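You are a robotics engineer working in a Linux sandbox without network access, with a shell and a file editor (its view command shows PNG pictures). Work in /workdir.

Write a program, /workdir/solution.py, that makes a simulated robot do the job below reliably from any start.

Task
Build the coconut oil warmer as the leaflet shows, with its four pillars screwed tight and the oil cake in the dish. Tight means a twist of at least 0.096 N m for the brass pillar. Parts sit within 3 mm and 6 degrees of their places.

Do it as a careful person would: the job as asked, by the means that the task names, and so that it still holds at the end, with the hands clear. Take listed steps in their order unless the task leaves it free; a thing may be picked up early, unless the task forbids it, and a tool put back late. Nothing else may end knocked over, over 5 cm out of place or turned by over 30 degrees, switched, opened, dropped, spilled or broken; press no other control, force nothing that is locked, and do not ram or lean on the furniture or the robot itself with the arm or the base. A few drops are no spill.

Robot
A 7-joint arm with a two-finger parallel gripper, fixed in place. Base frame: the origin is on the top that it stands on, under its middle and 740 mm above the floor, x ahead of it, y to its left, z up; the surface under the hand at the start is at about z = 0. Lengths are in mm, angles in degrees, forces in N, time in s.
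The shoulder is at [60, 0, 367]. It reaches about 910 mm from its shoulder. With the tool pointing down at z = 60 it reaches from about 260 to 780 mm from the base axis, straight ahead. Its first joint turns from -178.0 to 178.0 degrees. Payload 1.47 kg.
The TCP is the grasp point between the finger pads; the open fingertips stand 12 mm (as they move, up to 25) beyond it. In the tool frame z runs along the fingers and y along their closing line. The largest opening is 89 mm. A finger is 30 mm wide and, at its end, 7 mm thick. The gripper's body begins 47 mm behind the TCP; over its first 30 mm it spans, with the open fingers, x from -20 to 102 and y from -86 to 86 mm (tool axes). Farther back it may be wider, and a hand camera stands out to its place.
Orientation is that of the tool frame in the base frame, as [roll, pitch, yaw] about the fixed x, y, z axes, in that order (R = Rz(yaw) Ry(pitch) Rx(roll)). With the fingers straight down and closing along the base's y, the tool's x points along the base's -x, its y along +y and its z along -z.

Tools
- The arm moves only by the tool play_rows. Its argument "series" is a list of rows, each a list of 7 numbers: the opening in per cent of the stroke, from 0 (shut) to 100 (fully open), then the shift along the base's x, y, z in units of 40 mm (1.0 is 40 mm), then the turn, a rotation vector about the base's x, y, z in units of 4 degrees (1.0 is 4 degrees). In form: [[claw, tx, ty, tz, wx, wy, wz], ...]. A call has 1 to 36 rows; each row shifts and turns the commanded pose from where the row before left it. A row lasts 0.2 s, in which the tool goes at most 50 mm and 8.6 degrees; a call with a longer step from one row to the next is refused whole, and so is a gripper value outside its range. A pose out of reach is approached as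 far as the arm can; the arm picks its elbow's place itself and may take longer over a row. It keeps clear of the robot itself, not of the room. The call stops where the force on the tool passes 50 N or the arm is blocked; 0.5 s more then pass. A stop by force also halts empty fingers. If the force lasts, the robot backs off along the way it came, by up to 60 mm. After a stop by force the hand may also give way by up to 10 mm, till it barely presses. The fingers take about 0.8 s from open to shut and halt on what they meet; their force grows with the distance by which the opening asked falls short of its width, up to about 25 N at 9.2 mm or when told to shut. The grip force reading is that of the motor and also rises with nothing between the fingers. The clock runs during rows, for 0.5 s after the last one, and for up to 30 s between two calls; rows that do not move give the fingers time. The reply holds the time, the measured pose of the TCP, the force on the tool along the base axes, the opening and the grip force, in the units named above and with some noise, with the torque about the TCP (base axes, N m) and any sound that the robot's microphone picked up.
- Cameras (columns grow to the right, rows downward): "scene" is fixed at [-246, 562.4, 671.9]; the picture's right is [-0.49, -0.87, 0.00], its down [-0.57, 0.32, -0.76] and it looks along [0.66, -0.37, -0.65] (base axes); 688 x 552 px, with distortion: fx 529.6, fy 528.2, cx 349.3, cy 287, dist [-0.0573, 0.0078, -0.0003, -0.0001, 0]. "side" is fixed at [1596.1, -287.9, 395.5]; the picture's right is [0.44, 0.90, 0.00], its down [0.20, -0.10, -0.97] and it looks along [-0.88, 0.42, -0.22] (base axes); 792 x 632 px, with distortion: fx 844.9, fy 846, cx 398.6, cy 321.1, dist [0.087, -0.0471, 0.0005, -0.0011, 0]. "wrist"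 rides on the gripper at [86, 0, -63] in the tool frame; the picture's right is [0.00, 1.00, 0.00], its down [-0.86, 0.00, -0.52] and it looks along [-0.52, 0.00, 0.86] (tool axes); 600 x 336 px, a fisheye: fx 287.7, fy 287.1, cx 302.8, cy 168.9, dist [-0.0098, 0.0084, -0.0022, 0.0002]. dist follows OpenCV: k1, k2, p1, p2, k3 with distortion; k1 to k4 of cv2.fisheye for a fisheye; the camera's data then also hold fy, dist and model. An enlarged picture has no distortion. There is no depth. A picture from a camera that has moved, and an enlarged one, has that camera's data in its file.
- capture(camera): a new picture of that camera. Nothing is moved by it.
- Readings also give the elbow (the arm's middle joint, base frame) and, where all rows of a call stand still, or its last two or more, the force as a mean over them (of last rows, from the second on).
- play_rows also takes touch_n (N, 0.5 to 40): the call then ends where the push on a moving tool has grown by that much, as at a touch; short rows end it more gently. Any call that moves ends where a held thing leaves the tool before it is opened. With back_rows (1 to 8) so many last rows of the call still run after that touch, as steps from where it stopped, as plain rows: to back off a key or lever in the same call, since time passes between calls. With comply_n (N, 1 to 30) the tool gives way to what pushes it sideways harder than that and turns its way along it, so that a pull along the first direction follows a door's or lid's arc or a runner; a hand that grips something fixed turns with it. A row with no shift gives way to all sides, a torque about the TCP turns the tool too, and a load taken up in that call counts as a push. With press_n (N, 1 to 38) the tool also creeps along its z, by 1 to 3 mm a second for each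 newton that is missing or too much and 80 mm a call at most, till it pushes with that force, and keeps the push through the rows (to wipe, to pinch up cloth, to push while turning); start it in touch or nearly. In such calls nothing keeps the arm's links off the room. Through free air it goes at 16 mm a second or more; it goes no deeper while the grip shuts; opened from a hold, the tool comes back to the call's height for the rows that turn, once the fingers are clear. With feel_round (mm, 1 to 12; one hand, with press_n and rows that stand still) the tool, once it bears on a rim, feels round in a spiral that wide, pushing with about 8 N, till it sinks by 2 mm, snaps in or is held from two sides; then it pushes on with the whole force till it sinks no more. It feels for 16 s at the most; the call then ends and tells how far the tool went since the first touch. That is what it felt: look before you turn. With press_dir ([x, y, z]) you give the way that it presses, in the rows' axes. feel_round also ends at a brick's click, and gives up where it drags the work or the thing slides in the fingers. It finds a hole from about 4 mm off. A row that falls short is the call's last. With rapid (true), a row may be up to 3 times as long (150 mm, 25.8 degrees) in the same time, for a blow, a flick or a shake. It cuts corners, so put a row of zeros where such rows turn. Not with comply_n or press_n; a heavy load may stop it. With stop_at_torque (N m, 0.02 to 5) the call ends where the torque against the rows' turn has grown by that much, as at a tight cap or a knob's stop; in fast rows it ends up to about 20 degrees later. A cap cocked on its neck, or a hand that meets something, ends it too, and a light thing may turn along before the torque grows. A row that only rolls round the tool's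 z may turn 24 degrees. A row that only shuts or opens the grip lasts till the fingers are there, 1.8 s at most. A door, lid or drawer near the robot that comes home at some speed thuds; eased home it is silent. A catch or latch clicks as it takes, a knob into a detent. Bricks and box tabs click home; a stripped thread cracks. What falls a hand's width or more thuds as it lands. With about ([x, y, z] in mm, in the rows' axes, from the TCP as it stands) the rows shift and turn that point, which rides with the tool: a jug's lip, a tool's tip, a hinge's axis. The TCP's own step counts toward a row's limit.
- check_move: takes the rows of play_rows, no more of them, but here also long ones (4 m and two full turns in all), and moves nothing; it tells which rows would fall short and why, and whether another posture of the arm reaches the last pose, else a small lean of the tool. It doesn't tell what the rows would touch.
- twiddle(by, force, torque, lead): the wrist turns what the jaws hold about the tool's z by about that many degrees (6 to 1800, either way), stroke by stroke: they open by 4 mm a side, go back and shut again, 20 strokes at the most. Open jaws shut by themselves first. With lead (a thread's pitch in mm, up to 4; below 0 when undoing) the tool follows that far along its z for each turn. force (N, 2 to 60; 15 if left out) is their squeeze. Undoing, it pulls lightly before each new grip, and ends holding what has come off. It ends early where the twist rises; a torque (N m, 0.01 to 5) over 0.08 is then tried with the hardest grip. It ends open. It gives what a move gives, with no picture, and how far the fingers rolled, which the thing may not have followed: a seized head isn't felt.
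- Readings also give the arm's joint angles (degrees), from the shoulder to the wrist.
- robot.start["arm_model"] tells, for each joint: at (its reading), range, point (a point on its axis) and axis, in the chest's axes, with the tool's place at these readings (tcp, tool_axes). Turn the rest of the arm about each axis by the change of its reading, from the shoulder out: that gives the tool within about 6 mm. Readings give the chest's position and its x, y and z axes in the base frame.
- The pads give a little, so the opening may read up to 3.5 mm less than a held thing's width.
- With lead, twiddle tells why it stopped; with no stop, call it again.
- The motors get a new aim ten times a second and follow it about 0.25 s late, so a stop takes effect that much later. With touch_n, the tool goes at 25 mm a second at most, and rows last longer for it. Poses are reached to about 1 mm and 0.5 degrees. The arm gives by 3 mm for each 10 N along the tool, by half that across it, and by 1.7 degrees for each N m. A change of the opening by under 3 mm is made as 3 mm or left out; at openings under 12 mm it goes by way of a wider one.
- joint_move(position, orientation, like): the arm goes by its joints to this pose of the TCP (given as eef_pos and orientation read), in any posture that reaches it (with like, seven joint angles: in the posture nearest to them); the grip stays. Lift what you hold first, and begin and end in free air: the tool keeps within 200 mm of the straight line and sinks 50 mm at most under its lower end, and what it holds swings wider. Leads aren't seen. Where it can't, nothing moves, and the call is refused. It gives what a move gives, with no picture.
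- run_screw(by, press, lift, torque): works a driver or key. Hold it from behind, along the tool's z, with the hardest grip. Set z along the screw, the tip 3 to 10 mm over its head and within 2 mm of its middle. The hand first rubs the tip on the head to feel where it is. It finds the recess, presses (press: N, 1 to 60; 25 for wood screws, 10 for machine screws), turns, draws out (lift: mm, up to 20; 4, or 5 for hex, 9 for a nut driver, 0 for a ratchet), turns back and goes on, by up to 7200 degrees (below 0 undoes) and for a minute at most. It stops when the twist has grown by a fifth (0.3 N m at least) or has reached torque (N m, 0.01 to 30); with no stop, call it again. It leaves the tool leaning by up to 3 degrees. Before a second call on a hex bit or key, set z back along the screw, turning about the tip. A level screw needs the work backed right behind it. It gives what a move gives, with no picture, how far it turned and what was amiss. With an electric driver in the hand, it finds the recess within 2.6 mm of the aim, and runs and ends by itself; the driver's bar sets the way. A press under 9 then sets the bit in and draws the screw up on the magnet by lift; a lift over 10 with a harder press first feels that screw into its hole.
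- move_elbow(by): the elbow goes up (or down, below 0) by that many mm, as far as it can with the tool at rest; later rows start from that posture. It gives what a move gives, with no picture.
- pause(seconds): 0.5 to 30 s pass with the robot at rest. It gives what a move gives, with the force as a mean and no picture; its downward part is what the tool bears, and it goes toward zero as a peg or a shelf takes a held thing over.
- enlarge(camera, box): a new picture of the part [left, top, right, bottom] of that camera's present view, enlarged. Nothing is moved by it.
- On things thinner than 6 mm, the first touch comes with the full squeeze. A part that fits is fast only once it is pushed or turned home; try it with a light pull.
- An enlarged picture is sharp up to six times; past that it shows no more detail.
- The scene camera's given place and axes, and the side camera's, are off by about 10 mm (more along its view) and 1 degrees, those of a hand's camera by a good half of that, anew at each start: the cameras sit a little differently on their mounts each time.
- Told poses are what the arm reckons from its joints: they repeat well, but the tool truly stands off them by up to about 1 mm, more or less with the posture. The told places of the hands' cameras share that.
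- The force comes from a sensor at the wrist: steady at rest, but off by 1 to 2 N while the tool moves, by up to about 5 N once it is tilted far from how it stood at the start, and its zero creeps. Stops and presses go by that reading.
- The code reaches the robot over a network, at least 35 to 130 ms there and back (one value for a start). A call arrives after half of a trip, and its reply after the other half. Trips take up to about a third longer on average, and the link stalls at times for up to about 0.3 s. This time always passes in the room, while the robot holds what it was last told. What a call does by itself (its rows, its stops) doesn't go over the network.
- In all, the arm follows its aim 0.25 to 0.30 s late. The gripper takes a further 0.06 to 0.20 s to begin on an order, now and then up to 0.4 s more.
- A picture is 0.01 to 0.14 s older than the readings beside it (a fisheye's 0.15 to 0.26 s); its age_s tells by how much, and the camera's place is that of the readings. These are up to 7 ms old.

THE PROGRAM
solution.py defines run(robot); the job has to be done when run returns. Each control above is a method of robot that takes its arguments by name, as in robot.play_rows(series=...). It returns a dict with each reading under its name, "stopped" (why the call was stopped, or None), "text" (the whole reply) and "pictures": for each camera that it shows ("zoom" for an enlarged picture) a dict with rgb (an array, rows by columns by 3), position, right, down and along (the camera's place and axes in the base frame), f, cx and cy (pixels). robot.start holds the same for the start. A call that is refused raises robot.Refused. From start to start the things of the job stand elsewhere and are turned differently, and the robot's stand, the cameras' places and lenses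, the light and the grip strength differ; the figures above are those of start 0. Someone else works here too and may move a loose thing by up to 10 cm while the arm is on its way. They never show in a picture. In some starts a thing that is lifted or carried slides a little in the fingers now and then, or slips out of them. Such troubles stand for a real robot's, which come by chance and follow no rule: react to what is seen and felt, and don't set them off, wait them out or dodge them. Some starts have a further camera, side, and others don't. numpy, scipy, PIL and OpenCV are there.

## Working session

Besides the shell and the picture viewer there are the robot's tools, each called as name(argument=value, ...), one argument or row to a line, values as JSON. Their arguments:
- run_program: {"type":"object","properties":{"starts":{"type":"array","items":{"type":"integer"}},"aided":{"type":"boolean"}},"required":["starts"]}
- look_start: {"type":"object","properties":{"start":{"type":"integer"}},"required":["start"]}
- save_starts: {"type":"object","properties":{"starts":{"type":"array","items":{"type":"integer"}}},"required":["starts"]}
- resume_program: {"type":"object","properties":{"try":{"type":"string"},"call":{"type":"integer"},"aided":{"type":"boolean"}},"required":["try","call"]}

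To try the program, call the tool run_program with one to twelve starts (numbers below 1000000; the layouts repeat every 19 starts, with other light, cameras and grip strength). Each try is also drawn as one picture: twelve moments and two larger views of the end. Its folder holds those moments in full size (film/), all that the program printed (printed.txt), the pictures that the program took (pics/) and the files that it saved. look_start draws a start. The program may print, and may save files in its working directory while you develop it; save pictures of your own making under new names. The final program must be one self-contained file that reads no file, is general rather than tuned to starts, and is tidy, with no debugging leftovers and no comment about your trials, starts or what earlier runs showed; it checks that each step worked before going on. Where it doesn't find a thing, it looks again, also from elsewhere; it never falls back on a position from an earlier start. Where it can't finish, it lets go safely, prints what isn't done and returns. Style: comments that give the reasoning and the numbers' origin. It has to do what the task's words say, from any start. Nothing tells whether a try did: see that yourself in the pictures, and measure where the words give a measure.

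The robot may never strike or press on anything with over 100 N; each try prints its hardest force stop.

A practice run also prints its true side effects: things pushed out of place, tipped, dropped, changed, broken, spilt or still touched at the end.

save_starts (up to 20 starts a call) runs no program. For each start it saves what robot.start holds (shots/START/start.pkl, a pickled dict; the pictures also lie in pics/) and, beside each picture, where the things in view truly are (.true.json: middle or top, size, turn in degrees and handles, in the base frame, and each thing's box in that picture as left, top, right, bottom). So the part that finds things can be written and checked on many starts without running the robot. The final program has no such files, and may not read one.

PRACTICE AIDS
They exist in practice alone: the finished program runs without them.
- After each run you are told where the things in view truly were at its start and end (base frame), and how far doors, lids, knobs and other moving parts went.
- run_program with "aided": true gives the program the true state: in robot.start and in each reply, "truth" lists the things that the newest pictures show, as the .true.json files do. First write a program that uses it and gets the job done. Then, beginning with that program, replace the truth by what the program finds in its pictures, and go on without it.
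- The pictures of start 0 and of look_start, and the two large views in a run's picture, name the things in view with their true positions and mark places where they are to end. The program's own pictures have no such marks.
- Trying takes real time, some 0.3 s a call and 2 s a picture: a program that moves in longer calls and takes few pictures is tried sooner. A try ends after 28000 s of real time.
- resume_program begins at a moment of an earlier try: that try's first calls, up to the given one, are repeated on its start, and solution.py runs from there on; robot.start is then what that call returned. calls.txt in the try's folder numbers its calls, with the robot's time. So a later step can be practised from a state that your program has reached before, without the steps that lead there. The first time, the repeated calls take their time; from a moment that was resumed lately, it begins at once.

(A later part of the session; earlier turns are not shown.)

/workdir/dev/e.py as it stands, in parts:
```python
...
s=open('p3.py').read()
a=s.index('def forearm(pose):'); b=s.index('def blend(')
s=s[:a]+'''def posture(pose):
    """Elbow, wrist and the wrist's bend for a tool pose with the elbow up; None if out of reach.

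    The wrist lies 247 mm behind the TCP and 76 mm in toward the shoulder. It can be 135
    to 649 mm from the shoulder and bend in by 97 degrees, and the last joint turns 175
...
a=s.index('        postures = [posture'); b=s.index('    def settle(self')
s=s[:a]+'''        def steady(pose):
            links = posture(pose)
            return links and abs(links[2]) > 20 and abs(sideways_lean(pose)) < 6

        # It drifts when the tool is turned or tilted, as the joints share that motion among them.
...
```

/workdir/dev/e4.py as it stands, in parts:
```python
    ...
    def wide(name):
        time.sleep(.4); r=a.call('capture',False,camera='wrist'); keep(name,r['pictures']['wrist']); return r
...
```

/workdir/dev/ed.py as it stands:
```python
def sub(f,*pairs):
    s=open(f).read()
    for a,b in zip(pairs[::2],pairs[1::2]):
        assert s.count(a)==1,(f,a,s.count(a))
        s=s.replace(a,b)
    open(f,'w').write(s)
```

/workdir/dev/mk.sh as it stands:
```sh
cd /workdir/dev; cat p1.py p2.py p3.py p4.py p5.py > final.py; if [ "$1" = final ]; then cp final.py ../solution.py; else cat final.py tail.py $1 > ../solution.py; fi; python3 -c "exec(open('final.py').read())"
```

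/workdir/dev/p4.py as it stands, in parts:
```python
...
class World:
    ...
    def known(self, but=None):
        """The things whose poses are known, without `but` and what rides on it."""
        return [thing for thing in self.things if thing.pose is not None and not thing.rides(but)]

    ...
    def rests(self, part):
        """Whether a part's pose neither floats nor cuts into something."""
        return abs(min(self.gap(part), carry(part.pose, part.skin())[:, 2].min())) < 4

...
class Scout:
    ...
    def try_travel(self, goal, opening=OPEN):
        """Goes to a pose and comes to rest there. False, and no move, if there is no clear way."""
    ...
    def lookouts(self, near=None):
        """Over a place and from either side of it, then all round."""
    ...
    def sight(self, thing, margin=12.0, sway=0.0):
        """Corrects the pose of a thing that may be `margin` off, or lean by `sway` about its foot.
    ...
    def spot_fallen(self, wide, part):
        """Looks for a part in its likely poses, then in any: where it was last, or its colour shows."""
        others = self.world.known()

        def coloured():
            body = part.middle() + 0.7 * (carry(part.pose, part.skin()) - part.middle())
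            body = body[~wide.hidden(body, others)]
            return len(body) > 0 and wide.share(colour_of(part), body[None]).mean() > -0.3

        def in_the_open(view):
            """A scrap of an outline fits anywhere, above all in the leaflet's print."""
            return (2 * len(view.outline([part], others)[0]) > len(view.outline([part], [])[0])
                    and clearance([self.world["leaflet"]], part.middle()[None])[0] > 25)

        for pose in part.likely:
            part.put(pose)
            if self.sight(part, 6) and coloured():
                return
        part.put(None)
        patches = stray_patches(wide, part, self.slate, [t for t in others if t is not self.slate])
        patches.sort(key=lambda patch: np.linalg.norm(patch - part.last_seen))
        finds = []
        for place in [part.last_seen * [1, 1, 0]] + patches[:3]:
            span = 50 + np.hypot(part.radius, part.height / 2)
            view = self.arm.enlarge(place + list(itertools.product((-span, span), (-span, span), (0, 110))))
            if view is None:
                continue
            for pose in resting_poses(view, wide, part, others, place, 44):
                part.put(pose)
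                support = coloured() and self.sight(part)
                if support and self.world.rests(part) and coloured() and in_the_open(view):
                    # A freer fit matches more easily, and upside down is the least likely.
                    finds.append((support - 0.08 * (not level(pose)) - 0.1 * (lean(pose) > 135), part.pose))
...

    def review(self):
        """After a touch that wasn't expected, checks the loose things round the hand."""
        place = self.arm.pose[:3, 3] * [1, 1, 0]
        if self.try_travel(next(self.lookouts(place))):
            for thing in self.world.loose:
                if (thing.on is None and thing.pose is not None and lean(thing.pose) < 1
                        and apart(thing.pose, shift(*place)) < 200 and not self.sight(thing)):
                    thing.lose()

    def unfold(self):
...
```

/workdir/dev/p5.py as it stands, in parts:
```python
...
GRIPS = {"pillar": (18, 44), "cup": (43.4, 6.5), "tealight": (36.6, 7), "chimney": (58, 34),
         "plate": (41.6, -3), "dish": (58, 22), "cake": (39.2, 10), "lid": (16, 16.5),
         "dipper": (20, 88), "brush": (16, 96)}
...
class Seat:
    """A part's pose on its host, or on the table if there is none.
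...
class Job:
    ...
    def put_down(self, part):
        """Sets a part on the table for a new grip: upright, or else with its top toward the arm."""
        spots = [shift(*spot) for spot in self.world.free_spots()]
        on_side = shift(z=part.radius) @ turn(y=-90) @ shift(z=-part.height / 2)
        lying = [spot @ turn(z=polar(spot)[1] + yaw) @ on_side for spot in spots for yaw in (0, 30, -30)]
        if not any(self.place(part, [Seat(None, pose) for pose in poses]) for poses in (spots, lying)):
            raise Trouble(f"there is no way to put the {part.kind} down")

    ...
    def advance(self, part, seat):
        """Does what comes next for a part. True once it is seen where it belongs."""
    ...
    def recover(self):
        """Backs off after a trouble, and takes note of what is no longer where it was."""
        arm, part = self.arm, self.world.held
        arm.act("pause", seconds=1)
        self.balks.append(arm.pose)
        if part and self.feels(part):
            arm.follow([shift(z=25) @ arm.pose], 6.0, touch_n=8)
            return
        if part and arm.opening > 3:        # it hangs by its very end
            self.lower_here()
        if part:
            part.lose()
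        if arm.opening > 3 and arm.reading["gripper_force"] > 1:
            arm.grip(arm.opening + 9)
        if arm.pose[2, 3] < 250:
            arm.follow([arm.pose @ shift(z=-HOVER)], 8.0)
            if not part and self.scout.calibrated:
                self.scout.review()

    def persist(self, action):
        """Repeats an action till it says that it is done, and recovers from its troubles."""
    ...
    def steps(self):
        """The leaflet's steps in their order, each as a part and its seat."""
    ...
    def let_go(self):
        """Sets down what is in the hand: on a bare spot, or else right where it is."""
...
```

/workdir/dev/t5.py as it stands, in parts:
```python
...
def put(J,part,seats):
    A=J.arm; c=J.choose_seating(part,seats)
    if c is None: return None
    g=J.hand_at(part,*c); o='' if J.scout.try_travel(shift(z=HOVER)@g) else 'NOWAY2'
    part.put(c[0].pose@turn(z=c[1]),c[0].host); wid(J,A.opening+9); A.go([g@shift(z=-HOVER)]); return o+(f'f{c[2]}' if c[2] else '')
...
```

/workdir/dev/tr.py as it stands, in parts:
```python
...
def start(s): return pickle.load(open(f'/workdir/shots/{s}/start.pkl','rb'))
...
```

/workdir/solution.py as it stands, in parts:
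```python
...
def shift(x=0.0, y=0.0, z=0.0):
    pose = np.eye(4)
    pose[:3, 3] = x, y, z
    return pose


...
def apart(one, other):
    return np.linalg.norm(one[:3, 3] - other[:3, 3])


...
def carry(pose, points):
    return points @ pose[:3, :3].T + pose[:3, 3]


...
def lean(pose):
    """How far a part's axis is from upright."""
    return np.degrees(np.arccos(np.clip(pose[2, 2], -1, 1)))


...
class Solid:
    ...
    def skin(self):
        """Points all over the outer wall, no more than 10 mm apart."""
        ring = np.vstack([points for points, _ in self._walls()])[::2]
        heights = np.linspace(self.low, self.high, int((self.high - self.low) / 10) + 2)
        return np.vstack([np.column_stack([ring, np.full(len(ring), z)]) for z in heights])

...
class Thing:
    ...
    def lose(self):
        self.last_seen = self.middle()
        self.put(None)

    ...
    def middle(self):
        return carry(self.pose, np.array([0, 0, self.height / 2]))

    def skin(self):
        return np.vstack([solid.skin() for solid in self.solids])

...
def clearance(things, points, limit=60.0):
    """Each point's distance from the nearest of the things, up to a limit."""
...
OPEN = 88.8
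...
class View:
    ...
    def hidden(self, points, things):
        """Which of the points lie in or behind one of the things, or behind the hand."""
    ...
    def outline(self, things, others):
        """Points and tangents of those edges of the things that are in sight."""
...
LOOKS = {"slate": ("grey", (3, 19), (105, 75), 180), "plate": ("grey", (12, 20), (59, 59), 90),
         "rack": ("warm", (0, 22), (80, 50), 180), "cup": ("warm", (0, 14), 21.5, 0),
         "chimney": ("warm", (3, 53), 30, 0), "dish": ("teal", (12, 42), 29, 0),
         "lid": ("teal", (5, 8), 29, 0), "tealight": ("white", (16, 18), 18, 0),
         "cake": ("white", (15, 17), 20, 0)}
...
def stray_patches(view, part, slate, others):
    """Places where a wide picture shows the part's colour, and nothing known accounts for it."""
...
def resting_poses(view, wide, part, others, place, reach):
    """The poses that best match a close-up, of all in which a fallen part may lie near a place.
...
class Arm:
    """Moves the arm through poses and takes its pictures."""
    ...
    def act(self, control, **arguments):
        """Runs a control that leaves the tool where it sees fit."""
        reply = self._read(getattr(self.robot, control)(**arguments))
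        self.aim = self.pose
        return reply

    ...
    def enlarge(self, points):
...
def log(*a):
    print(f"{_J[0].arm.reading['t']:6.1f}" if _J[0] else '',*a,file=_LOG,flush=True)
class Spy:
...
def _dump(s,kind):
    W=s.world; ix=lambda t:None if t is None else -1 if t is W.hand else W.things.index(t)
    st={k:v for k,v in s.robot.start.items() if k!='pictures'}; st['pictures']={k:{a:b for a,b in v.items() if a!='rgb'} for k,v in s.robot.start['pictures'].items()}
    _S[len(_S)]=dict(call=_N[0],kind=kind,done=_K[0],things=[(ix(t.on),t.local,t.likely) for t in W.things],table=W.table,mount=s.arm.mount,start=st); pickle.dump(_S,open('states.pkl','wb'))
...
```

View /workdir/v/a.png

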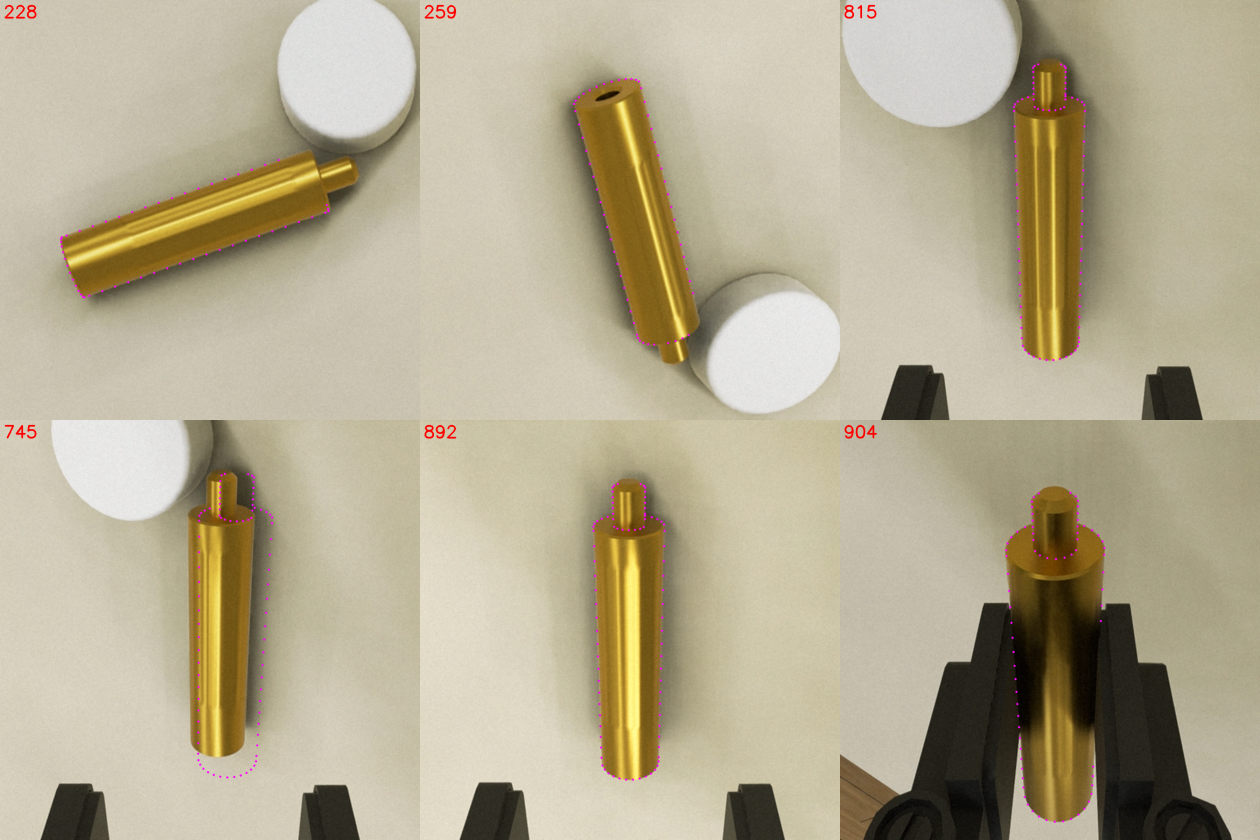

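```bash
cd /workdir/dev; cp p4.py p4_025.py; cp p5.py p5_025.py; cat t14.py | head -60; for r in 19 24 35; do echo == $r; grep -a -n -A28 'left the tool; the commanded pose is$' ../runs/025_start$r/log.txt | grep -v ' fit slate' | cut -c1-170 | head -75; done
```

```text
from sh import *
import json,time,os
from PIL import Image
def wide_before(run,d):
    best=None
    for f in sorted(glob.glob(f'/workdir/runs/{run}/pics/*_wrist.json')):
        j=json.load(open(f))
        if np.linalg.norm(np.array(j['position'])-d['pic']['position'])<.6: best=f,j; 
        if best and abs(int(os.path.basename(f).split('_')[0])-d['id']*1.08)<15: break
    f,j=best; print(f); j['rgb']=np.array(Image.open(f[:-4]+'png').convert('RGB')); return View(j,d['mount'],d['balls'])
ims=[]
for a in sys.argv[1:]:
    run,i=a.replace(':','_start').split('#'); d={d['id']:d for d in load(run)}[int(i)]; v=vw(d); f=d['fits'][0]; others=TH([o for o in f['others'] if o[0]!='hand']); wide=wide_before(run,d)
    T=v.told@v.mount; h,w=v.rgb.shape[:2]; r=T[:3,:3]@[(w/2-v.picture['cx'])/v.picture['f'],(h/2-v.picture['cy'])/v.picture['f'],1]; place=T[:3,3]-r*(T[2,3]-50)/r[2]; place[2]=0
    part=Thing(f['kind']); t=time.time(); F=[]; print(a,place)
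    for p in resting_poses(v,wide,part,others,place,44):
        part.put(p); s=match(v,part,[],others,*part.freedom(12)); print('  ',p[:3,3].round(),round(lean(p)),'->',part.pose[:3,3].round(1),round(lean(part.pose)),round(heading(part.pose[:,2])),'%.2f'%s); sk=carry(part.pose,part.skin()); F.append((s-.08*(not level(p))-(abs(min(clearance(others,sk).min(),sk[:,2].min()))>4),part.pose))
    print(time.time()-t); part.put(max(F,key=lambda f:f[0])[1]); im=draw(v,[part],others,3); u=(v.project(part.middle())*3).astype(int); k=int(v.scale(part.middle())*3*65); ims.append(cv2.getRectSubPix(im,(2*k,2*k),(float(u[0]),float(u[1]))))
mont(ims,'/workdir/v/a.png',3,600)
== 19
== 24
== 35
118: 613.7 #263 try_travel TROUBLE a move was stopped: stopped in row 10: the held thing left the tool; the commanded pose is
119- 618.1 #265 recover [420.   7. 263.  -1.   1.  -0.] w0.0 g21.1 e-2 (4s)
120- 621.6    #273 fit pillar 0.70 d [ 0.81 -0.18  0.  ] rot [0. 0. 0.] at [503.5  52.   19.6] 
121- 621.6    #275 fit pillar 0.60 d [10.3   3.08 -3.72] rot [ 2.37 -7.58 -0.  ] at [492.2  55.2  15.7] lean 8
122- 621.6    #279 fit pillar 0.73 d [ 1.01 -1.1   0.  ] rot [0. 0. 0.] at [503.4  52.   19.6] 
123- 621.6    #281 fit pillar 0.76 d [ 10.47  -0.14 -11.65] rot [ 0.86 -7.18  0.  ] at [490.   52.9   8. ] lean 8
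124- 621.6 #284 spot_fallen pillar FOUND [503.4   51.95  64.1 ] lean 0 (35s)
125- 621.6 #285 choose_grasp pillar [446.   7.  89.   3.  -0.  -0.] open 34 theta 0 out [ 0.  0. 45.] (1s)
126- 634.1    #289 fit pillar 0.88 d [-0.58  0.54  0.  ] rot [0. 0. 0.] at [502.8  52.5  19.6] 
127- 648.1    #300 fit pillar HELD 0.96 d [ 1.09  0.13 -0.68] rot [0.5  0.08 0.  ] at [503.7  51.8  65.1] 
128- 648.1 #300 pick pillar [445.   7. 134.   4.   0.  -0.] w17.8 g27.1 e6 (24s)
129- 648.1 #301 choose_seating pillar [412.   7.  92.  -1.   0.  -1.] fall 0  (0s)
130- 651.5    #305 fit pillar HELD 0.96 d [-0.2  -0.02  0.28] rot [-0.01  0.13  0.  ] at [470.   46.7 103.3] 
132- 657.4    #311 play_rows {'touch_n': 4} eef_pos: [469.1, 48.4, 92.6] | wrist_force: [-0.1, 0.0, -2.8] | width: 17.5 | stopped in row 8: TOUCH
133- 659.6 #311 lower pillar True off [-0.38  0.32 -0.1 ] lean 0.2 F [-0.1, 0.0, -2.8] (11s)
135- 665.3    #317 fit pillar 0.89 d [-0.26 -0.05  0.  ] rot [ 0.01 -0.1  -0.  ] at [470.  47.  24.] 
137- 675.8    #326 twiddle {'by': 1800, 'force': 15, 'torque': 0.16, 'lead': 1} eef_pos: [470.8, 48.2, 102.2] | wrist_force: [-0.8, 0.0, -0.1] | width: 28.0 | fingers rol
138- 736.9    #327 twiddle {'by': 1800, 'force': 15, 'torque': 0.16, 'lead': 1} eef_pos: [470.3, 48.4, 101.1] | wrist_force: [-0.2, -0.2, -0.1] | width: 28.0 | fingers ro
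139- 783.9 #330 screw_down pillar [413.   7. 181. -29.  -0.   0.] w28.0 g0.0 e2 (144s)
141- 783.9    #332 fit pillar 0.92 d [-0.42  0.13  0.  ] rot [ 0.06  0.13 -0.  ] at [470.1  47.   20. ] 
142- 783.9 #332 advance pillar DONE off [-0.42  0.13  0.  ] (4s)
143- 783.9 #333 choose_grasp cup [334.  34.  30.  -4.  -0.  -0.] open 59.4 theta 0 out [ 0.  0. 45.] (1s)
144- 790.8    #338 fit cup 1.00 d [0.15 0.12 0.  ] rot [0. 0. 0.] at [336.8 186.8   0. ] 
145- 799.3    #344 play_rows {} eef_pos: [337.4, 187.5, 74.5] | wrist_force: [-0.2, 0.0, -0.1] | width: 22.4 | stopped in row 8: the held thing left the tool; the command
146- 801.4 #344 pick TROUBLE a move was stopped: stopped in row 8: the held thing left the tool; the commanded pose is 
```

```bash
cd /workdir/runs; for r in 025_start19 025_start24 025_start35 022_start11 019_start0 019_start23; do echo == $r; grep -a -B3 -A14 'width.*left the tool' $r/log.txt | grep -v ' fit slate' | cut -c1-200 | sed 's/; the commanded.*//' | head -80; done
```

```text
== 025_start19
 878.6 #402 advance chimney DONE off [-0.53  0.45  0.  ] (4s)
 878.6 #403 choose_grasp plate [632.  25.  33. -22.  -0.  -0.] open 57.6 theta 0 out [ 0.  0. 45.] (0s)
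 887.6    #410 fit plate 0.89 d [-0.13 -0.26  0.  ] rot [0.   0.   0.19] at [630.9 304.   12. ] 
 896.5    #416 play_rows {} eef_pos: [633.6, 264.8, 67.1] | wrist_force: [-0.6, 0.2, -0.8] | width: 14.5 | stopped in row 6: the held thing left the tool
 898.1 #416 pick TROUBLE a move was stopped: stopped in row 6: the held thing left the tool
 902.5 #418 recover [632.  25. 147. -21.  -0.   0.] w0.0 g22.6 e-19 (4s)
 906.3    #423 fit plate 0.92 d [0.77 0.33 0.  ] rot [ 0.    0.   -2.04] at [635.8 305.3  12. ] 
 906.3 #424 choose_grasp plate [687.  27.  33.  67.  -0.  -0.] open 57.6 theta 0 out [ 0.  0. 45.] (0s)
 916.2    #431 fit plate 0.85 d [ 0.23 -1.16  0.  ] rot [ 0.   0.  -0.1] at [636.  304.2  12. ] 
 928.0    #439 fit plate HELD 0.93 d [ 0.15  0.47 -0.4 ] rot [ 0.21 -0.09 -0.38] at [635.5 304.1  56.9] 
 928.0 #439 pick plate [686.  27.  77.  67.   0.   0.] w41.2 g27.5 e-24 (25s)
 928.0 #440 choose_seating plate [420.  30. 118. -32.   0.  -0.] fall 0  (0s)
 935.9    #445 fit plate HELD 0.92 d [-0.13 -0.09 -0.09] rot [-0.01  0.13  0.17] at [424.2 248.7 177.4] 
 944.5    #454 play_rows {'touch_n': 4} eef_pos: [422.8, 209.2, 119.7] | wrist_force: [-1.0, 0.0, -3.2] | width: 40.7 | stopped in row 12: TOUCH
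 947.4 #454 lower plate True off [-0.28 -0.46  0.52] lean 0.1 F [-1.0, 0.0, -3.2] (16s)
 953.3    #460 fit plate 0.96 d [-0.75  0.27  0.  ] rot [ 0.    0.   -0.09] at [424.  248.8  98. ] 
== 025_start24
 918.4 #415 advance plate DONE off [-0.22 -0.33  0.  ] (4s)
 918.4 #416 choose_grasp dish [142.  -5.  45.  -5. -20.  -0.] open 74 theta 20 out [ 0.  0. 45.] (1s)
 933.9    #425 fit dish 0.98 d [0.07 0.06 0.  ] rot [0. 0. 0.] at [203.1 -13.6   0. ] 
 942.6    #431 play_rows {} eef_pos: [201.6, -12.7, 90.4] | wrist_force: [0.4, 0.9, 0.8] | width: 32.3 | stopped in row 8: the held thing left the tool
 944.7 #431 pick TROUBLE a move was stopped: stopped in row 8: the held thing left the tool
 949.1 #433 recover [168.  -6. 165.  -4. -20.   0.] w0.0 g21.6 e47 (4s)
 955.8    #440 fit dish 0.96 d [0.64 0.28 0.  ] rot [0. 0. 0.] at [205.6  -9.7   0. ] 
 955.8    #440 fit lid 0.32 d [-0.96  0.02  0.  ] rot [0. 0. 0.] at [204. -10.   0.] 
 955.8 #441 choose_grasp dish [144.  -4.  45.  24. -20.  -0.] open 74 theta 20 out [ 0.  0. 45.] (1s)
 963.1    #447 fit dish 0.99 d [0.38 0.02 0.  ] rot [0. 0. 0.] at [206.   -9.7   0. ] 
 977.2    #458 fit dish HELD 0.88 d [ 1.04 -0.1  -1.19] rot [-0.04 -0.11  0.  ] at [207.   -8.8  45.4] 
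 977.2 #458 pick dish [144.  -4.  90.  24. -20.  -0.] w57.5 g27.6 e30 (28s)
 977.2 #459 choose_seating dish [560.  37. 141.   2. -20.  -0.] fall 0  (1s)
 984.6    #464 fit dish HELD 0.92 d [-0.03  0.14  0.06] rot [-0.03  0.02  0.  ] at [511.8 337.  175.9] 
 984.6    #466 fit plate 0.84 d [-1.09 -0.5   0.  ] rot [ 0.    0.   -0.14] at [511.9 337.   98. ] 
 993.4    #474 play_rows {'touch_n': 4} eef_pos: [510.2, 334.7, 142.0] | wrist_force: [0.9, 1.3, 1.1] | width: 57.5 | stopped in row 12: TOUCH
 996.3 #474 lower dish True off [0.84 0.27 0.83] lean 0.1 F [0.9, 1.3, 1.1] (19s)
== 025_start35
 410.3    #170 fit pillar HELD 0.97 d [ 0.29  0.23 -0.24] rot [0.35 0.11 0.  ] at [657.9 158.7  50.2] 
 410.3 #170 pick pillar [618.  15. 119.  55.  -0.   0.] w17.8 g27.3 e-16 (31s)
 410.3 #171 choose_seating pillar [505.   6.  93.  -1.  -0.  -0.] fall 0  (1s)
 410.3    #173 play_rows {} eef_pos: [610.0, 146.1, 145.3] | wrist_force: [-0.9, -0.2, -0.5] | width: 0.0 | stopped in row 5: the held thing left the tool
 412.4 #173 try_travel TROUBLE a move was stopped: stopped in row 5: the held thing left the tool
 416.8 #175 recover [568.  15. 226.  55.  -0.  -0.] w0.0 g20.8 e-11 (4s)
 426.1    #186 fit pillar 0.84 d [-0.9  0.6  0. ] rot [0. 0. 0.] at [641.3 153.8  21.6] 
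 426.1    #187 fit pillar 0.63 d [-2.03  0.49  0.  ] rot [0. 0. 0.] at [640.1 153.7 111. ] lean 180
 426.1 #191 spot_fallen pillar FOUND [641.27 153.8   66.1 ] lean 0 (19s)
 426.1 #192 choose_grasp pillar [601.  15.  91.  45.  -0.  -0.] open 34 theta 0 out [ 0.  0. 45.] (2s)
 436.2    #196 fit pillar 0.98 d [ 0.05 -0.31  0.  ] rot [0. 0. 0.] at [641.3 153.5  21.6] 
 447.7    #204 fit pillar HELD 0.97 d [ 0.4   0.2  -0.51] rot [0.37 0.22 0.  ] at [641.1 153.4  66.3] 
 447.7 #204 pick pillar [601.  15. 135.  45.  -0.   0.] w17.8 g27.2 e-15 (19s)
 447.7 #205 choose_seating pillar [505.   6.  93.  -1.  -1.  -0.] fall 0  (0s)
 454.0    #210 fit pillar HELD 0.92 d [ 0.09  0.07 -0.12] rot [-0.04 -0.08 -0.  ] at [562.7  55.5 103.7] 
 462.6    #219 play_rows {'touch_n': 4} eef_pos: [562.2, 56.4, 93.1] | wrist_force: [-1.1, -0.4, -1.8] | width: 17.8 | stopped in row 7: TOUCH
 464.7 #219 lower pillar True off [ 0.18 -0.11  0.53] lean 0.2 F [-1.1, -0.4, -1.8] (13s)
--
 604.0    #258 fit pillar HELD 0.86 d [-0.02  0.32 -0.06] rot [ 0.27 -0.2   0.  ] at [769.7 101.   50.3] 
 604.0 #258 pick pillar [716.   8. 119.   2.   0.  -0.] w17.5 g27.1 e6 (27s)
 604.0 #259 choose_seating pillar [413.   7.  92.  -1.   0.  -0.] fall 0  (0s)
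 611.1    #263 play_rows {} eef_pos: [478.6, 49.7, 182.4] | wrist_force: [-0.6, 0.3, 0.0] | width: 0.0 | heard: thud | stopped in row 10: the held thing left the tool
 613.7 #263 try_travel TROUBLE a move was stopped: stopped in row 10: the held thing left the tool
 618.1 #265 recover [420.   7. 263.  -1.   1.  -0.] w0.0 g21.1 e-2 (4s)
 621.6    #273 fit pillar 0.70 d [ 0.81 -0.18  0.  ] rot [0. 0. 0.] at [503.5  52.   19.6] 
 621.6    #275 fit pillar 0.60 d [10.3   3.08 -3.72] rot [ 2.37 -7.58 -0.  ] at [492.2  55.2  15.7] lean 8
 621.6    #279 fit pillar 0.73 d [ 1.01 -1.1   0.  ] rot [0. 0. 0.] at [503.4  52.   19.6] 
 621.6    #281 fit pillar 0.76 d [ 10.47  -0.14 -11.65] rot [ 0.86 -7.18  0.  ] at [490.   52.9   8. ] lean 8
 621.6 #284 spot_fallen pillar FOUND [503.4   51.95  64.1 ] lean 0 (35s)
 621.6 #285 choose_grasp pillar [446.   7.  89.   3.  -0.  -0.] open 34 theta 0 out [ 0.  0. 45.] (1s)
 634.1    #289 fit pillar 0.88 d [-0.58  0.54  0.  ] rot [0. 0. 0.] at [502.8  52.5  19.6] 
 648.1    #300 fit pillar HELD 0.96 d [ 1.09  0.13 -0.68] rot [0.5  0.08 0.  ] at [503.7  51.8  65.1] 
 648.1 #300 pick pillar [445.   7. 134.   4.   0.  -0.] w17.8 g27.1 e6 (24s)
 648.1 #301 choose_seating pillar [412.   7.  92.  -1.   0.  -1.] fall 0  (0s)
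 651.5    #305 fit pillar HELD 0.96 d [-0.2  -0.02  0.28] rot [-0.01  0.13  0.  ] at [470.   46.7 103.3] 
--
 783.9 #332 advance pillar DONE off [-0.42  0.13  0.  ] (4s)
 783.9 #333 choose_grasp cup [334.  34.  30.  -4.  -0.  -0.] open 59.4 theta 0 out [ 0.  0. 45.] (1s)
 790.8    #338 fit cup 1.00 d [0.15 0.12 0.  ] rot [0. 0. 0.] at [336.8 186.8   0. ] 
 799.3    #344 play_rows {} eef_pos: [337.4, 187.5, 74.5] | wrist_force: [-0.2, 0.0, -0.1] | width: 22.4 | stopped in row 8: the held thing left the tool
 801.4 #344 pick TROUBLE a move was stopped: stopped in row 8: the held thing left the tool
 805.8 #346 recover [334.  34. 155.  -4.   0.  -0.] w0.0 g22.4 e4 (4s)
 809.9    #351 fit cup 0.97 d [ 1.11 -3.09  0.  ] rot [0. 0. 0.] at [326.1 186.9   0. ] 
 809.9    #351 fit chimney 0.18 d [12.69 14.08  0.  ] rot [0. 0. 0.] at [337.7 204.1   0. ] 
 809.9 #352 choose_grasp cup [325.  35.  30.   5.  -0.  -0.] open 59.4 theta 0 out [ 0.  0. 45.] (1s)
 815.1    #356 fit cup 0.99 d [0.08 0.32 0.  ] rot [0. 0. 0.] at [326.2 187.2   0. ] 
 826.0    #365 play_rows {} eef_pos: [326.2, 187.8, 65.7] | wrist_force: [-0.8, 0.4, 0.2] | width: 19.9 | stopped in row 7: the held thing left the tool
 827.8 #365 pick TROUBLE a move was stopped: stopped in row 7: the held thing left the tool
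 832.2 #367 recover [325.  35. 146.   5.   0.  -0.] w0.0 g21.8 e4 (4s)
 836.3    #372 fit cup 0.99 d [-2.46  1.52  0.  ] rot [0. 0. 0.] at [327.5 186.5   0. ] 
 836.3    #372 fit chimney 0.16 d [14.64  1.85  0.  ] rot [0. 0. 0.] at [344.6 186.9   0. ] 
 836.3 #373 choose_grasp cup [326.  35.  30. -35.  -0.  -0.] open 59.4 theta 0 out [ 0.  0. 45.] (1s)
 844.5    #379 fit cup 1.00 d [0.08 0.42 0.  ] rot [0. 0. 0.] at [327.6 186.9   0. ] 
 856.8    #387 fit cup HELD 0.90 d [-0.01  0.5  -0.33] rot [ 0.24 -0.08 -0.  ] at [328.1 186.6  45.5] 
 856.8 #387 pick cup [327.  35.  75. -35.  -0.  -0.] w43.0 g26.7 e-16 (24s)
 856.8 #388 choose_seating cup [463.  12.  49.   3.   0.  -0.] fall 0  (0s)
 865.2    #394 fit cup HELD 0.92 d [0.01 0.01 0.04] rot [-0.13 -0.01 -0.  ] at [512.5  96.6  99.7] 
 872.5    #401 play_rows {'touch_n': 4} eef_pos: [512.9, 98.0, 49.9] | wrist_force: [-0.3, -0.3, 0.1] | width: 43.0 | stopped in row 7: TOUCH
 874.6 #401 lower cup True off [ 0.29 -0.07  0.39] lean 0.2 F [-0.3, -0.3, 0.1] (12s)
== 022_start11
 529.5 #203 choose_grasp pillar [754.  20.  75.  -2.  10.  -0.] open 34 theta 10 (1s)
 537.7    #208 fit rack 0.80 d [-0.13  0.2   0.  ] rot [ 0.    0.   -0.12] at [707.1 265.4   0. ] 
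 537.7    #209 fit pillar 0.79 d [0.27 0.03 0.  ] rot [ 0.06 -0.27  0.  ] at [769.1 255.5   5. ] 
 547.0    #216 play_rows {} eef_pos: [769.9, 254.6, 119.4] | wrist_force: [0.0, 0.7, 0.2] | width: 0.0 | stopped in row 8: the held thing left the tool
 549.6 #216 pick TROUBLE a move was stopped: stopped in row 8: the held thing left the tool
 554.0 #218 recover [739.  20. 199.  -2.  10.  -0.] w0.0 g22.4 e-2 (5s)
 557.8    #223 fit pillar 0.90 d [ 1.49 -0.05 -8.21] rot [ 0.25 -2.65 -0.  ] at [767.7 255.1  -3.2] 
 557.8 #223 spot_fallen pillar FOUND [769.43 255.84  41.25] lean 2 (2s)
 557.8 #224 choose_grasp pillar [755.  20.  67.  17.  13.   1.] open 34 theta 15 (1s)
 562.6    #228 fit pillar 0.85 d [-0.43  0.18  7.78] rot [-0.19  2.37 -0.  ] at [768.5 255.2   4.5] 
 562.6 #228 pick pillar [738.  19. 144.  18.  13.   1.] w34.5 g0.1 e-16 (8s)
 562.6 #229 choose_grasp pillar [754.  20.  74.  -2.  10.  -0.] open 34 theta 10 (1s)
 566.3    #233 fit pillar 0.90 d [-0.54 -0.36  0.88] rot [-0.09  0.08 -0.  ] at [768.9 255.7   5.4] 
 578.7    #242 fit pillar HELD 0.93 d [-0.8   0.1   0.07] rot [0.12 0.03 0.  ] at [768.4 255.   50.2] 
 578.7 #242 pick pillar [754.  20. 119.  -2.  10.   0.] w18.0 g27.9 e1 (27s)
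 578.7 #243 choose_seating pillar [493.  23.  93.  -3.  10.   0.] fall 0  (0s)
 588.4    #249 fit pillar HELD 0.91 d [-0.09 -0.06  0.15] rot [ 0.08  0.06 -0.  ] at [514.4 189.2 103.5] 
== 019_start0
 889.5 #425 advance dish DONE off [0.66 0.02 0.  ] (4s)
 889.5 #426 choose_grasp cake [372.  93.  34.  -3.  -0.  -0.] open 56 theta 0 (1s)
 897.0    #431 fit cake 0.85 d [0.21 1.   0.  ] rot [0. 0. 0.] at [ 42.6 372.5   0. ]
 905.2    #438 play_rows {} eef_pos: [43.6, 371.9, 34.2] | wrist_force: [0.2, -0.3, 0.2] | width: 38.9 | stopped in row 1: the held thing left the tool
 908.2 #439 pick TROUBLE the fingers closed to 47.5 mm on the cake
 918.4    #447 fit rack 0.95 d [0.43 0.1  0.  ] rot [0.   0.   0.06] at [188.5 314.7   0. ]
 918.4    #448 fit cake 0.87 d [0.53 0.27 0.  ] rot [0. 0. 0.] at [ 43.1 372.8   0. ]
 918.4 #448 recover [462.  93. 400.  -0.  20.  -0.] w88.8 g0.0 e65 (14s)
 918.4 #449 choose_grasp cake [373.  93.  34.  -3.  -0.  -0.] open 56 theta 0 (1s)
 923.0    #453 fit cake 0.87 d [-0.21 -0.08  0.  ] rot [0. 0. 0.] at [ 42.9 372.7   0. ]
 928.6    #457 play_rows {} eef_pos: [43.4, 372.6, 34.0] | wrist_force: [0.2, -0.1, -0.2] | width: 38.9 | stopped in row 1: the held thing left the tool
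 931.6    #459 play_rows {} eef_pos: [43.5, 371.9, 61.9] | wrist_force: [-0.1, -0.8, 0.3] | width: 37.9 | stopped in row 6: the held thing left the tool
 933.3 #459 pick TROUBLE a move was stopped: stopped in row 6: the held thing left the tool
 937.6 #461 recover [373.  93. 142.  -3.   0.  -0.] w37.9 g0.1 e-17 (4s)
 942.7    #467 fit cake 0.87 d [ 2.74 -2.09  0.  ] rot [0. 0. 0.] at [ 42.7 372.9   0. ]
 942.7 #468 choose_grasp cake [373.  93.  34.  -3.  -0.  -0.] open 56 theta 0 (1s)
 947.3    #472 fit cake 0.87 d [-0.31  0.02  0.  ] rot [0. 0. 0.] at [ 42.4 372.9   0. ]
 960.8    #483 fit cake HELD 0.90 d [-0.62  0.42 -0.77] rot [0.29 0.74 0.  ] at [ 43.1 371.7  30.9]
 960.8 #483 pick cake [373.  93.  64.  -3.   0.   0.] w38.9 g23.7 e-43 (22s)
 960.8 #484 choose_seating cake [443.  34. 163.   4.  -1.  -0.] fall 20  (4s)
 970.4    #489 fit cake HELD 0.92 d [-0.15 -0.1   0.27] rot [ 0.97 -0.06  0.  ] at [426.6 245.3 210.3]
 970.4    #491 fit dish 1.00 d [-0.08 -0.12  0.  ] rot [0. 0. 0.] at [427.2 245.7  96. ]
 981.3 #499 lower cake True off [ 0.22  0.26 19.92] lean 0.2 F [0.2, -0.6, 0.4] (14s)
 987.0    #505 fit cake 0.97 d [0.49 1.15 0.  ] rot [ 0.  0. -0.] at [427.8 247.2 110. ]
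== 019_start23
 968.6 #472 advance dish DONE off [ 0.01 -0.36  0.  ] (4s)
 968.6 #473 choose_grasp cake [342.  85.  34.   5.  -0.  -0.] open 56 theta 0 (1s)
 976.2    #478 fit cake 0.90 d [0.11 1.07 0.  ] rot [0. 0. 0.] at [ 87.5 342.1   0. ]
 983.9    #484 play_rows {} eef_pos: [86.5, 341.4, 33.7] | wrist_force: [0.5, 0.4, 0.5] | width: 38.9 | stopped in row 1: the held thing left the tool
 986.9 #485 pick TROUBLE the fingers closed to 41.6 mm on the cake
 996.8    #492 fit cake 0.82 d [-0.17 -0.66  0.  ] rot [0. 0. 0.] at [ 87.3 341.4   0. ]
 996.8 #492 recover [450.  85. 401.   0.  19.  -0.] w88.8 g0.0 e47 (10s)
 996.8 #493 choose_grasp cake [343.  85.  34.   5.  -0.  -0.] open 56 theta 0 (1s)
1001.3    #497 fit cake 0.88 d [-0.16  0.85  0.  ] rot [0. 0. 0.] at [ 87.1 342.3   0. ]
1010.1    #503 play_rows {} eef_pos: [86.4, 341.0, 47.8] | wrist_force: [0.4, 0.1, -0.4] | width: 37.5 | stopped in row 3: the held thing left the tool
1011.2 #503 pick TROUBLE a move was stopped: stopped in row 3: the held thing left the tool
1015.6 #505 recover [342.  85. 128.   5.   0.  -0.] w37.5 g0.1 e-3 (4s)
1020.7    #511 fit cake 0.82 d [2.65 1.92 0.  ] rot [0. 0. 0.] at [ 87.6 341.9   0. ]
1020.7 #512 choose_grasp cake [343.  85.  34.   5.  -0.  -0.] open 56 theta 0 (1s)
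1025.5    #516 fit cake 0.88 d [-0.05  0.5   0.  ] rot [0. 0. 0.] at [ 87.6 342.4   0. ]
1036.7    #524 fit cake HELD 0.88 d [-1.05  0.36  0.65] rot [ 0.43 -0.26 -0.  ] at [ 87.4 341.7  29. ]
1036.7 #524 pick cake [344.  85.  63.   5.  -0.   0.] w38.9 g2.5 e-42 (19s)
1036.7 #525 choose_seating cake [382.  17. 163.   4.   0.  -0.] fall 19  (4s)
1044.5    #529 fit cake HELD 0.94 d [ 0.64 -0.14 -0.56] rot [0.45 1.2  0.  ] at [425.8 108.5 209.6]
1044.5    #531 fit dish 0.98 d [-0.2   0.11  0.  ] rot [0. 0. 0.] at [426.3 108.3  96. ]
1054.5 #537 lower cake True off [ 0.2   0.11 19.53] lean 0.1 F [0.4, 0.3, -0.1] (10s)
1060.4    #543 fit cake 0.93 d [-1.2   0.71  0.  ] rot [0. 0. 0.] at [425.1 109.2 110. ]
```

```bash
cd /workdir/dev; cat > e1.py <<'EOF'
from ed import sub
sub('p4.py','''        others = self.world.known()

        def coloured():
            body = part.middle() + 0.7 * (carry(part.pose, part.skin()) - part.middle())
            body = body[~wide.hidden(body, others)]
''','''        world, finds = self.world, []

        def coloured():
            body = part.middle() + 0.7 * (carry(part.pose, part.skin()) - part.middle())
            body = body[~wide.hidden(body, world.known(but=part))]
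''','''            return (2 * len(view.outline([part], others)[0]) > len(view.outline([part], [])[0])
                    and clearance([self.world["leaflet"]], part.middle()[None])[0] > 25)

        for pose in part.likely:
            part.put(pose)
            if self.sight(part, 6) and coloured():
                return
        part.put(None)
        patches = stray_patches(wide, part, self.slate, [t for t in others if t is not self.slate])
        patches.sort(key=lambda patch: np.linalg.norm(patch - part.last_seen))
        finds = []
        for place in [part.last_seen * [1, 1, 0]] + patches[:3]:
            span = 50 + np.hypot(part.radius, part.height / 2)
            view = self.arm.enlarge(place + list(itertools.product((-span, span), (-span, span), (0, 110))))
            if view is None:
                continue
            for pose in resting_poses(view, wide, part, others, place, 44):
                part.put(pose)
                support = coloured() and self.sight(part)
                if support and self.world.rests(part) and coloured() and in_the_open(view):
''','''            seen, whole = (len(view.outline([part], others)[0]) for others in (world.known(but=part), []))
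            return 2 * seen > whole and clearance([world["leaflet"]], part.middle()[None])[0] > 25

        for pose in part.likely:
            part.put(pose)
            support = self.sight(part, 6)
            if support and coloured():
                finds.append((support, part.pose))
        part.put(None)
        patches = stray_patches(wide, part, self.slate, [t for t in world.known() if t is not self.slate])
        patches.sort(key=lambda patch: np.linalg.norm(patch - part.last_seen))
        for place in [part.last_seen * [1, 1, 0]] + patches[:3]:
            if any(support > 0.75 for support, _ in finds):
                break
            span = 50 + np.hypot(part.radius, part.height / 2)
            view = self.arm.enlarge(place + list(itertools.product((-span, span), (-span, span), (0, 110))))
            if view is None:
                continue
            # In falling it may have pushed the light things there aside.
            self.review(place, span + 20, GRIPS)
            for pose in resting_poses(view, wide, part, world.known(), place, 44):
                part.put(pose)
                support = coloured() and self.sight(part)
                if support and world.rests(part) and coloured() and in_the_open(view):
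''','''                part.put(None)
            if any(support > 0.75 for support, _ in finds):
                break
        if finds:''','''                part.put(None)
        if finds:''','''    def review(self):
        """After a touch that wasn't expected, checks the loose things round the hand."""
        place = self.arm.pose[:3, 3] * [1, 1, 0]
        if self.try_travel(next(self.lookouts(place))):
            for thing in self.world.loose:
                if (thing.on is None and thing.pose is not None and lean(thing.pose) < 1
                        and apart(thing.pose, shift(*place)) < 200 and not self.sight(thing)):
                    thing.lose()
''','''    def review(self, place, reach, kinds):
        """Checks the loose things of these kinds round a place."""
        for thing in self.world.loose:
            if (thing.kind in kinds and thing.on is None and thing.pose is not None
                    and apart(thing.pose, shift(*place)) < reach and not self.sight(thing)):
                thing.likely.append(thing.pose)     # it may only be hidden
                thing.lose()
''')
sub('p5.py','''            if not part and self.scout.calibrated:
                self.scout.review()
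''','''            # What the empty hand met may not be where it was thought.
            place = arm.pose[:3, 3] * [1, 1, 0]
            if not part and scout.calibrated and scout.try_travel(next(scout.lookouts(place))):
                scout.review(place, 200, LOOKS)
''','''        arm, part = self.arm, self.world.held
        arm.act("pause", seconds=1)''','''        arm, scout, part = self.arm, self.scout, self.world.held
        arm.act("pause", seconds=1)''','''[Seat(None, pose) for pose in poses]''','''[Seat(None, pose, fall=3) for pose in poses]''')
EOF
python3 e1.py
cat > drop2.py <<'EOF'

# ---- random deliberate drops, to practise the recovery
KINDS=__KINDS__; RATE=__RATE__
_R=[None]; _dropped=set(); _T=[None]
_ga=Spy.__getattr__
def _truth(r,kind=None):
    return [(t.get('name'),t.get('middle') or t.get('top'),t.get('size')) for t in r.get('truth',[])]
_rows0=Arm._rows; _follow=Arm.follow; _act=Arm.act
def _follow2(s,path,step=40.0,**g):
    s._step=step
    try: return _follow(s,path,step,**g)
    finally: s._step=None
Arm.follow=_follow2
def _act2(s,control,**k):
    j=_J[0]; p=j.world.held; step=getattr(s,'_step',None)
    if _R[0] is None: _R[0]=np.random.default_rng(int(abs(j.robot.start['pictures']['scene']['position'][0])*1000)+__SEED__)
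    if control=='play_rows' and p is not None and id(p) not in _dropped and p.kind in KINDS and step in RATE and 'touch_n' not in k:
        rows=k['series']; hit=np.flatnonzero(_R[0].random(len(rows))<RATE[step])
        if len(hit) and not (step==6.0 and hit[0]<3):
            n=int(hit[0]); _dropped.add(id(p)); c=min(100,100*(s.opening+12)/OPEN)
            rows=(rows[:n]+[[c,*r[1:]] for r in rows[n:n+4]]+[[c,0,0,0,0,0,0]]*3)[:36]
            _act(s,'play_rows',series=rows); at=p.pose[:3,3].round(); _act(s,'pause',seconds=1); _act(s,'play_rows',series=[[c,0,0,.5,0,0,0]]*2); _act(s,'play_rows',series=[[0,0,0,0,0,0,0]])
            log('DROP',p.kind,step,at,s.opening); _dump(j,p.kind); _T[0]=s.reading['t']
            return dict(stopped='the held thing left the tool')
    return _act(s,control,**k)
Arm.act=_act2
def _build(s):
    s.persist(s.prepare)
    for part,seat in s.steps():
        try:
            _T[0]=None; s.persist(lambda:s.advance(part,seat))
            if _T[0]: _O.append(f"{part.kind}:{s.arm.reading['t']-_T[0]:.0f}")
        except (Trouble,s.robot.Refused) as e:
            log('FAIL',part.kind,e); _O.append(f'FAIL {part.kind} {e}'[:70]); s.robot.capture(camera='scene'); s.let_go(); s.robot.capture(camera='wrist')
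            if part.pose is None: s.world.things.remove(part); s.world.loose[:]=[t for t in s.world.loose if t is not part]
            if part.kind in('cup','plate','dish') or sum('FAIL' in o for o in _O)>1: break
    _print(*_O)
_O=[]; Job.build=_build
_print=print
def print(*a,**k):
    if 'file' in k or a[0] in('END','sim'): _print(*a,**k)
EOF
sed 's/__KINDS__/list(GRIPS)/; s/__RATE__/{6.0:1\/50,32.0:1\/16,15.0:1\/15}/; s/__SEED__/0/' drop2.py > x.py; sh mk.sh x.py; python3 -c "
import ast;ast.parse(open('/workdir/solution.py').read())"; python3 t5.py 0 2>&1 | tail -5
```

```text
0: pil pil pil pil cup teaf2 chi(t40,y-0) pla dis(t5,y1) cakf19 lid(t20,y0) dip bru 92 12s
```

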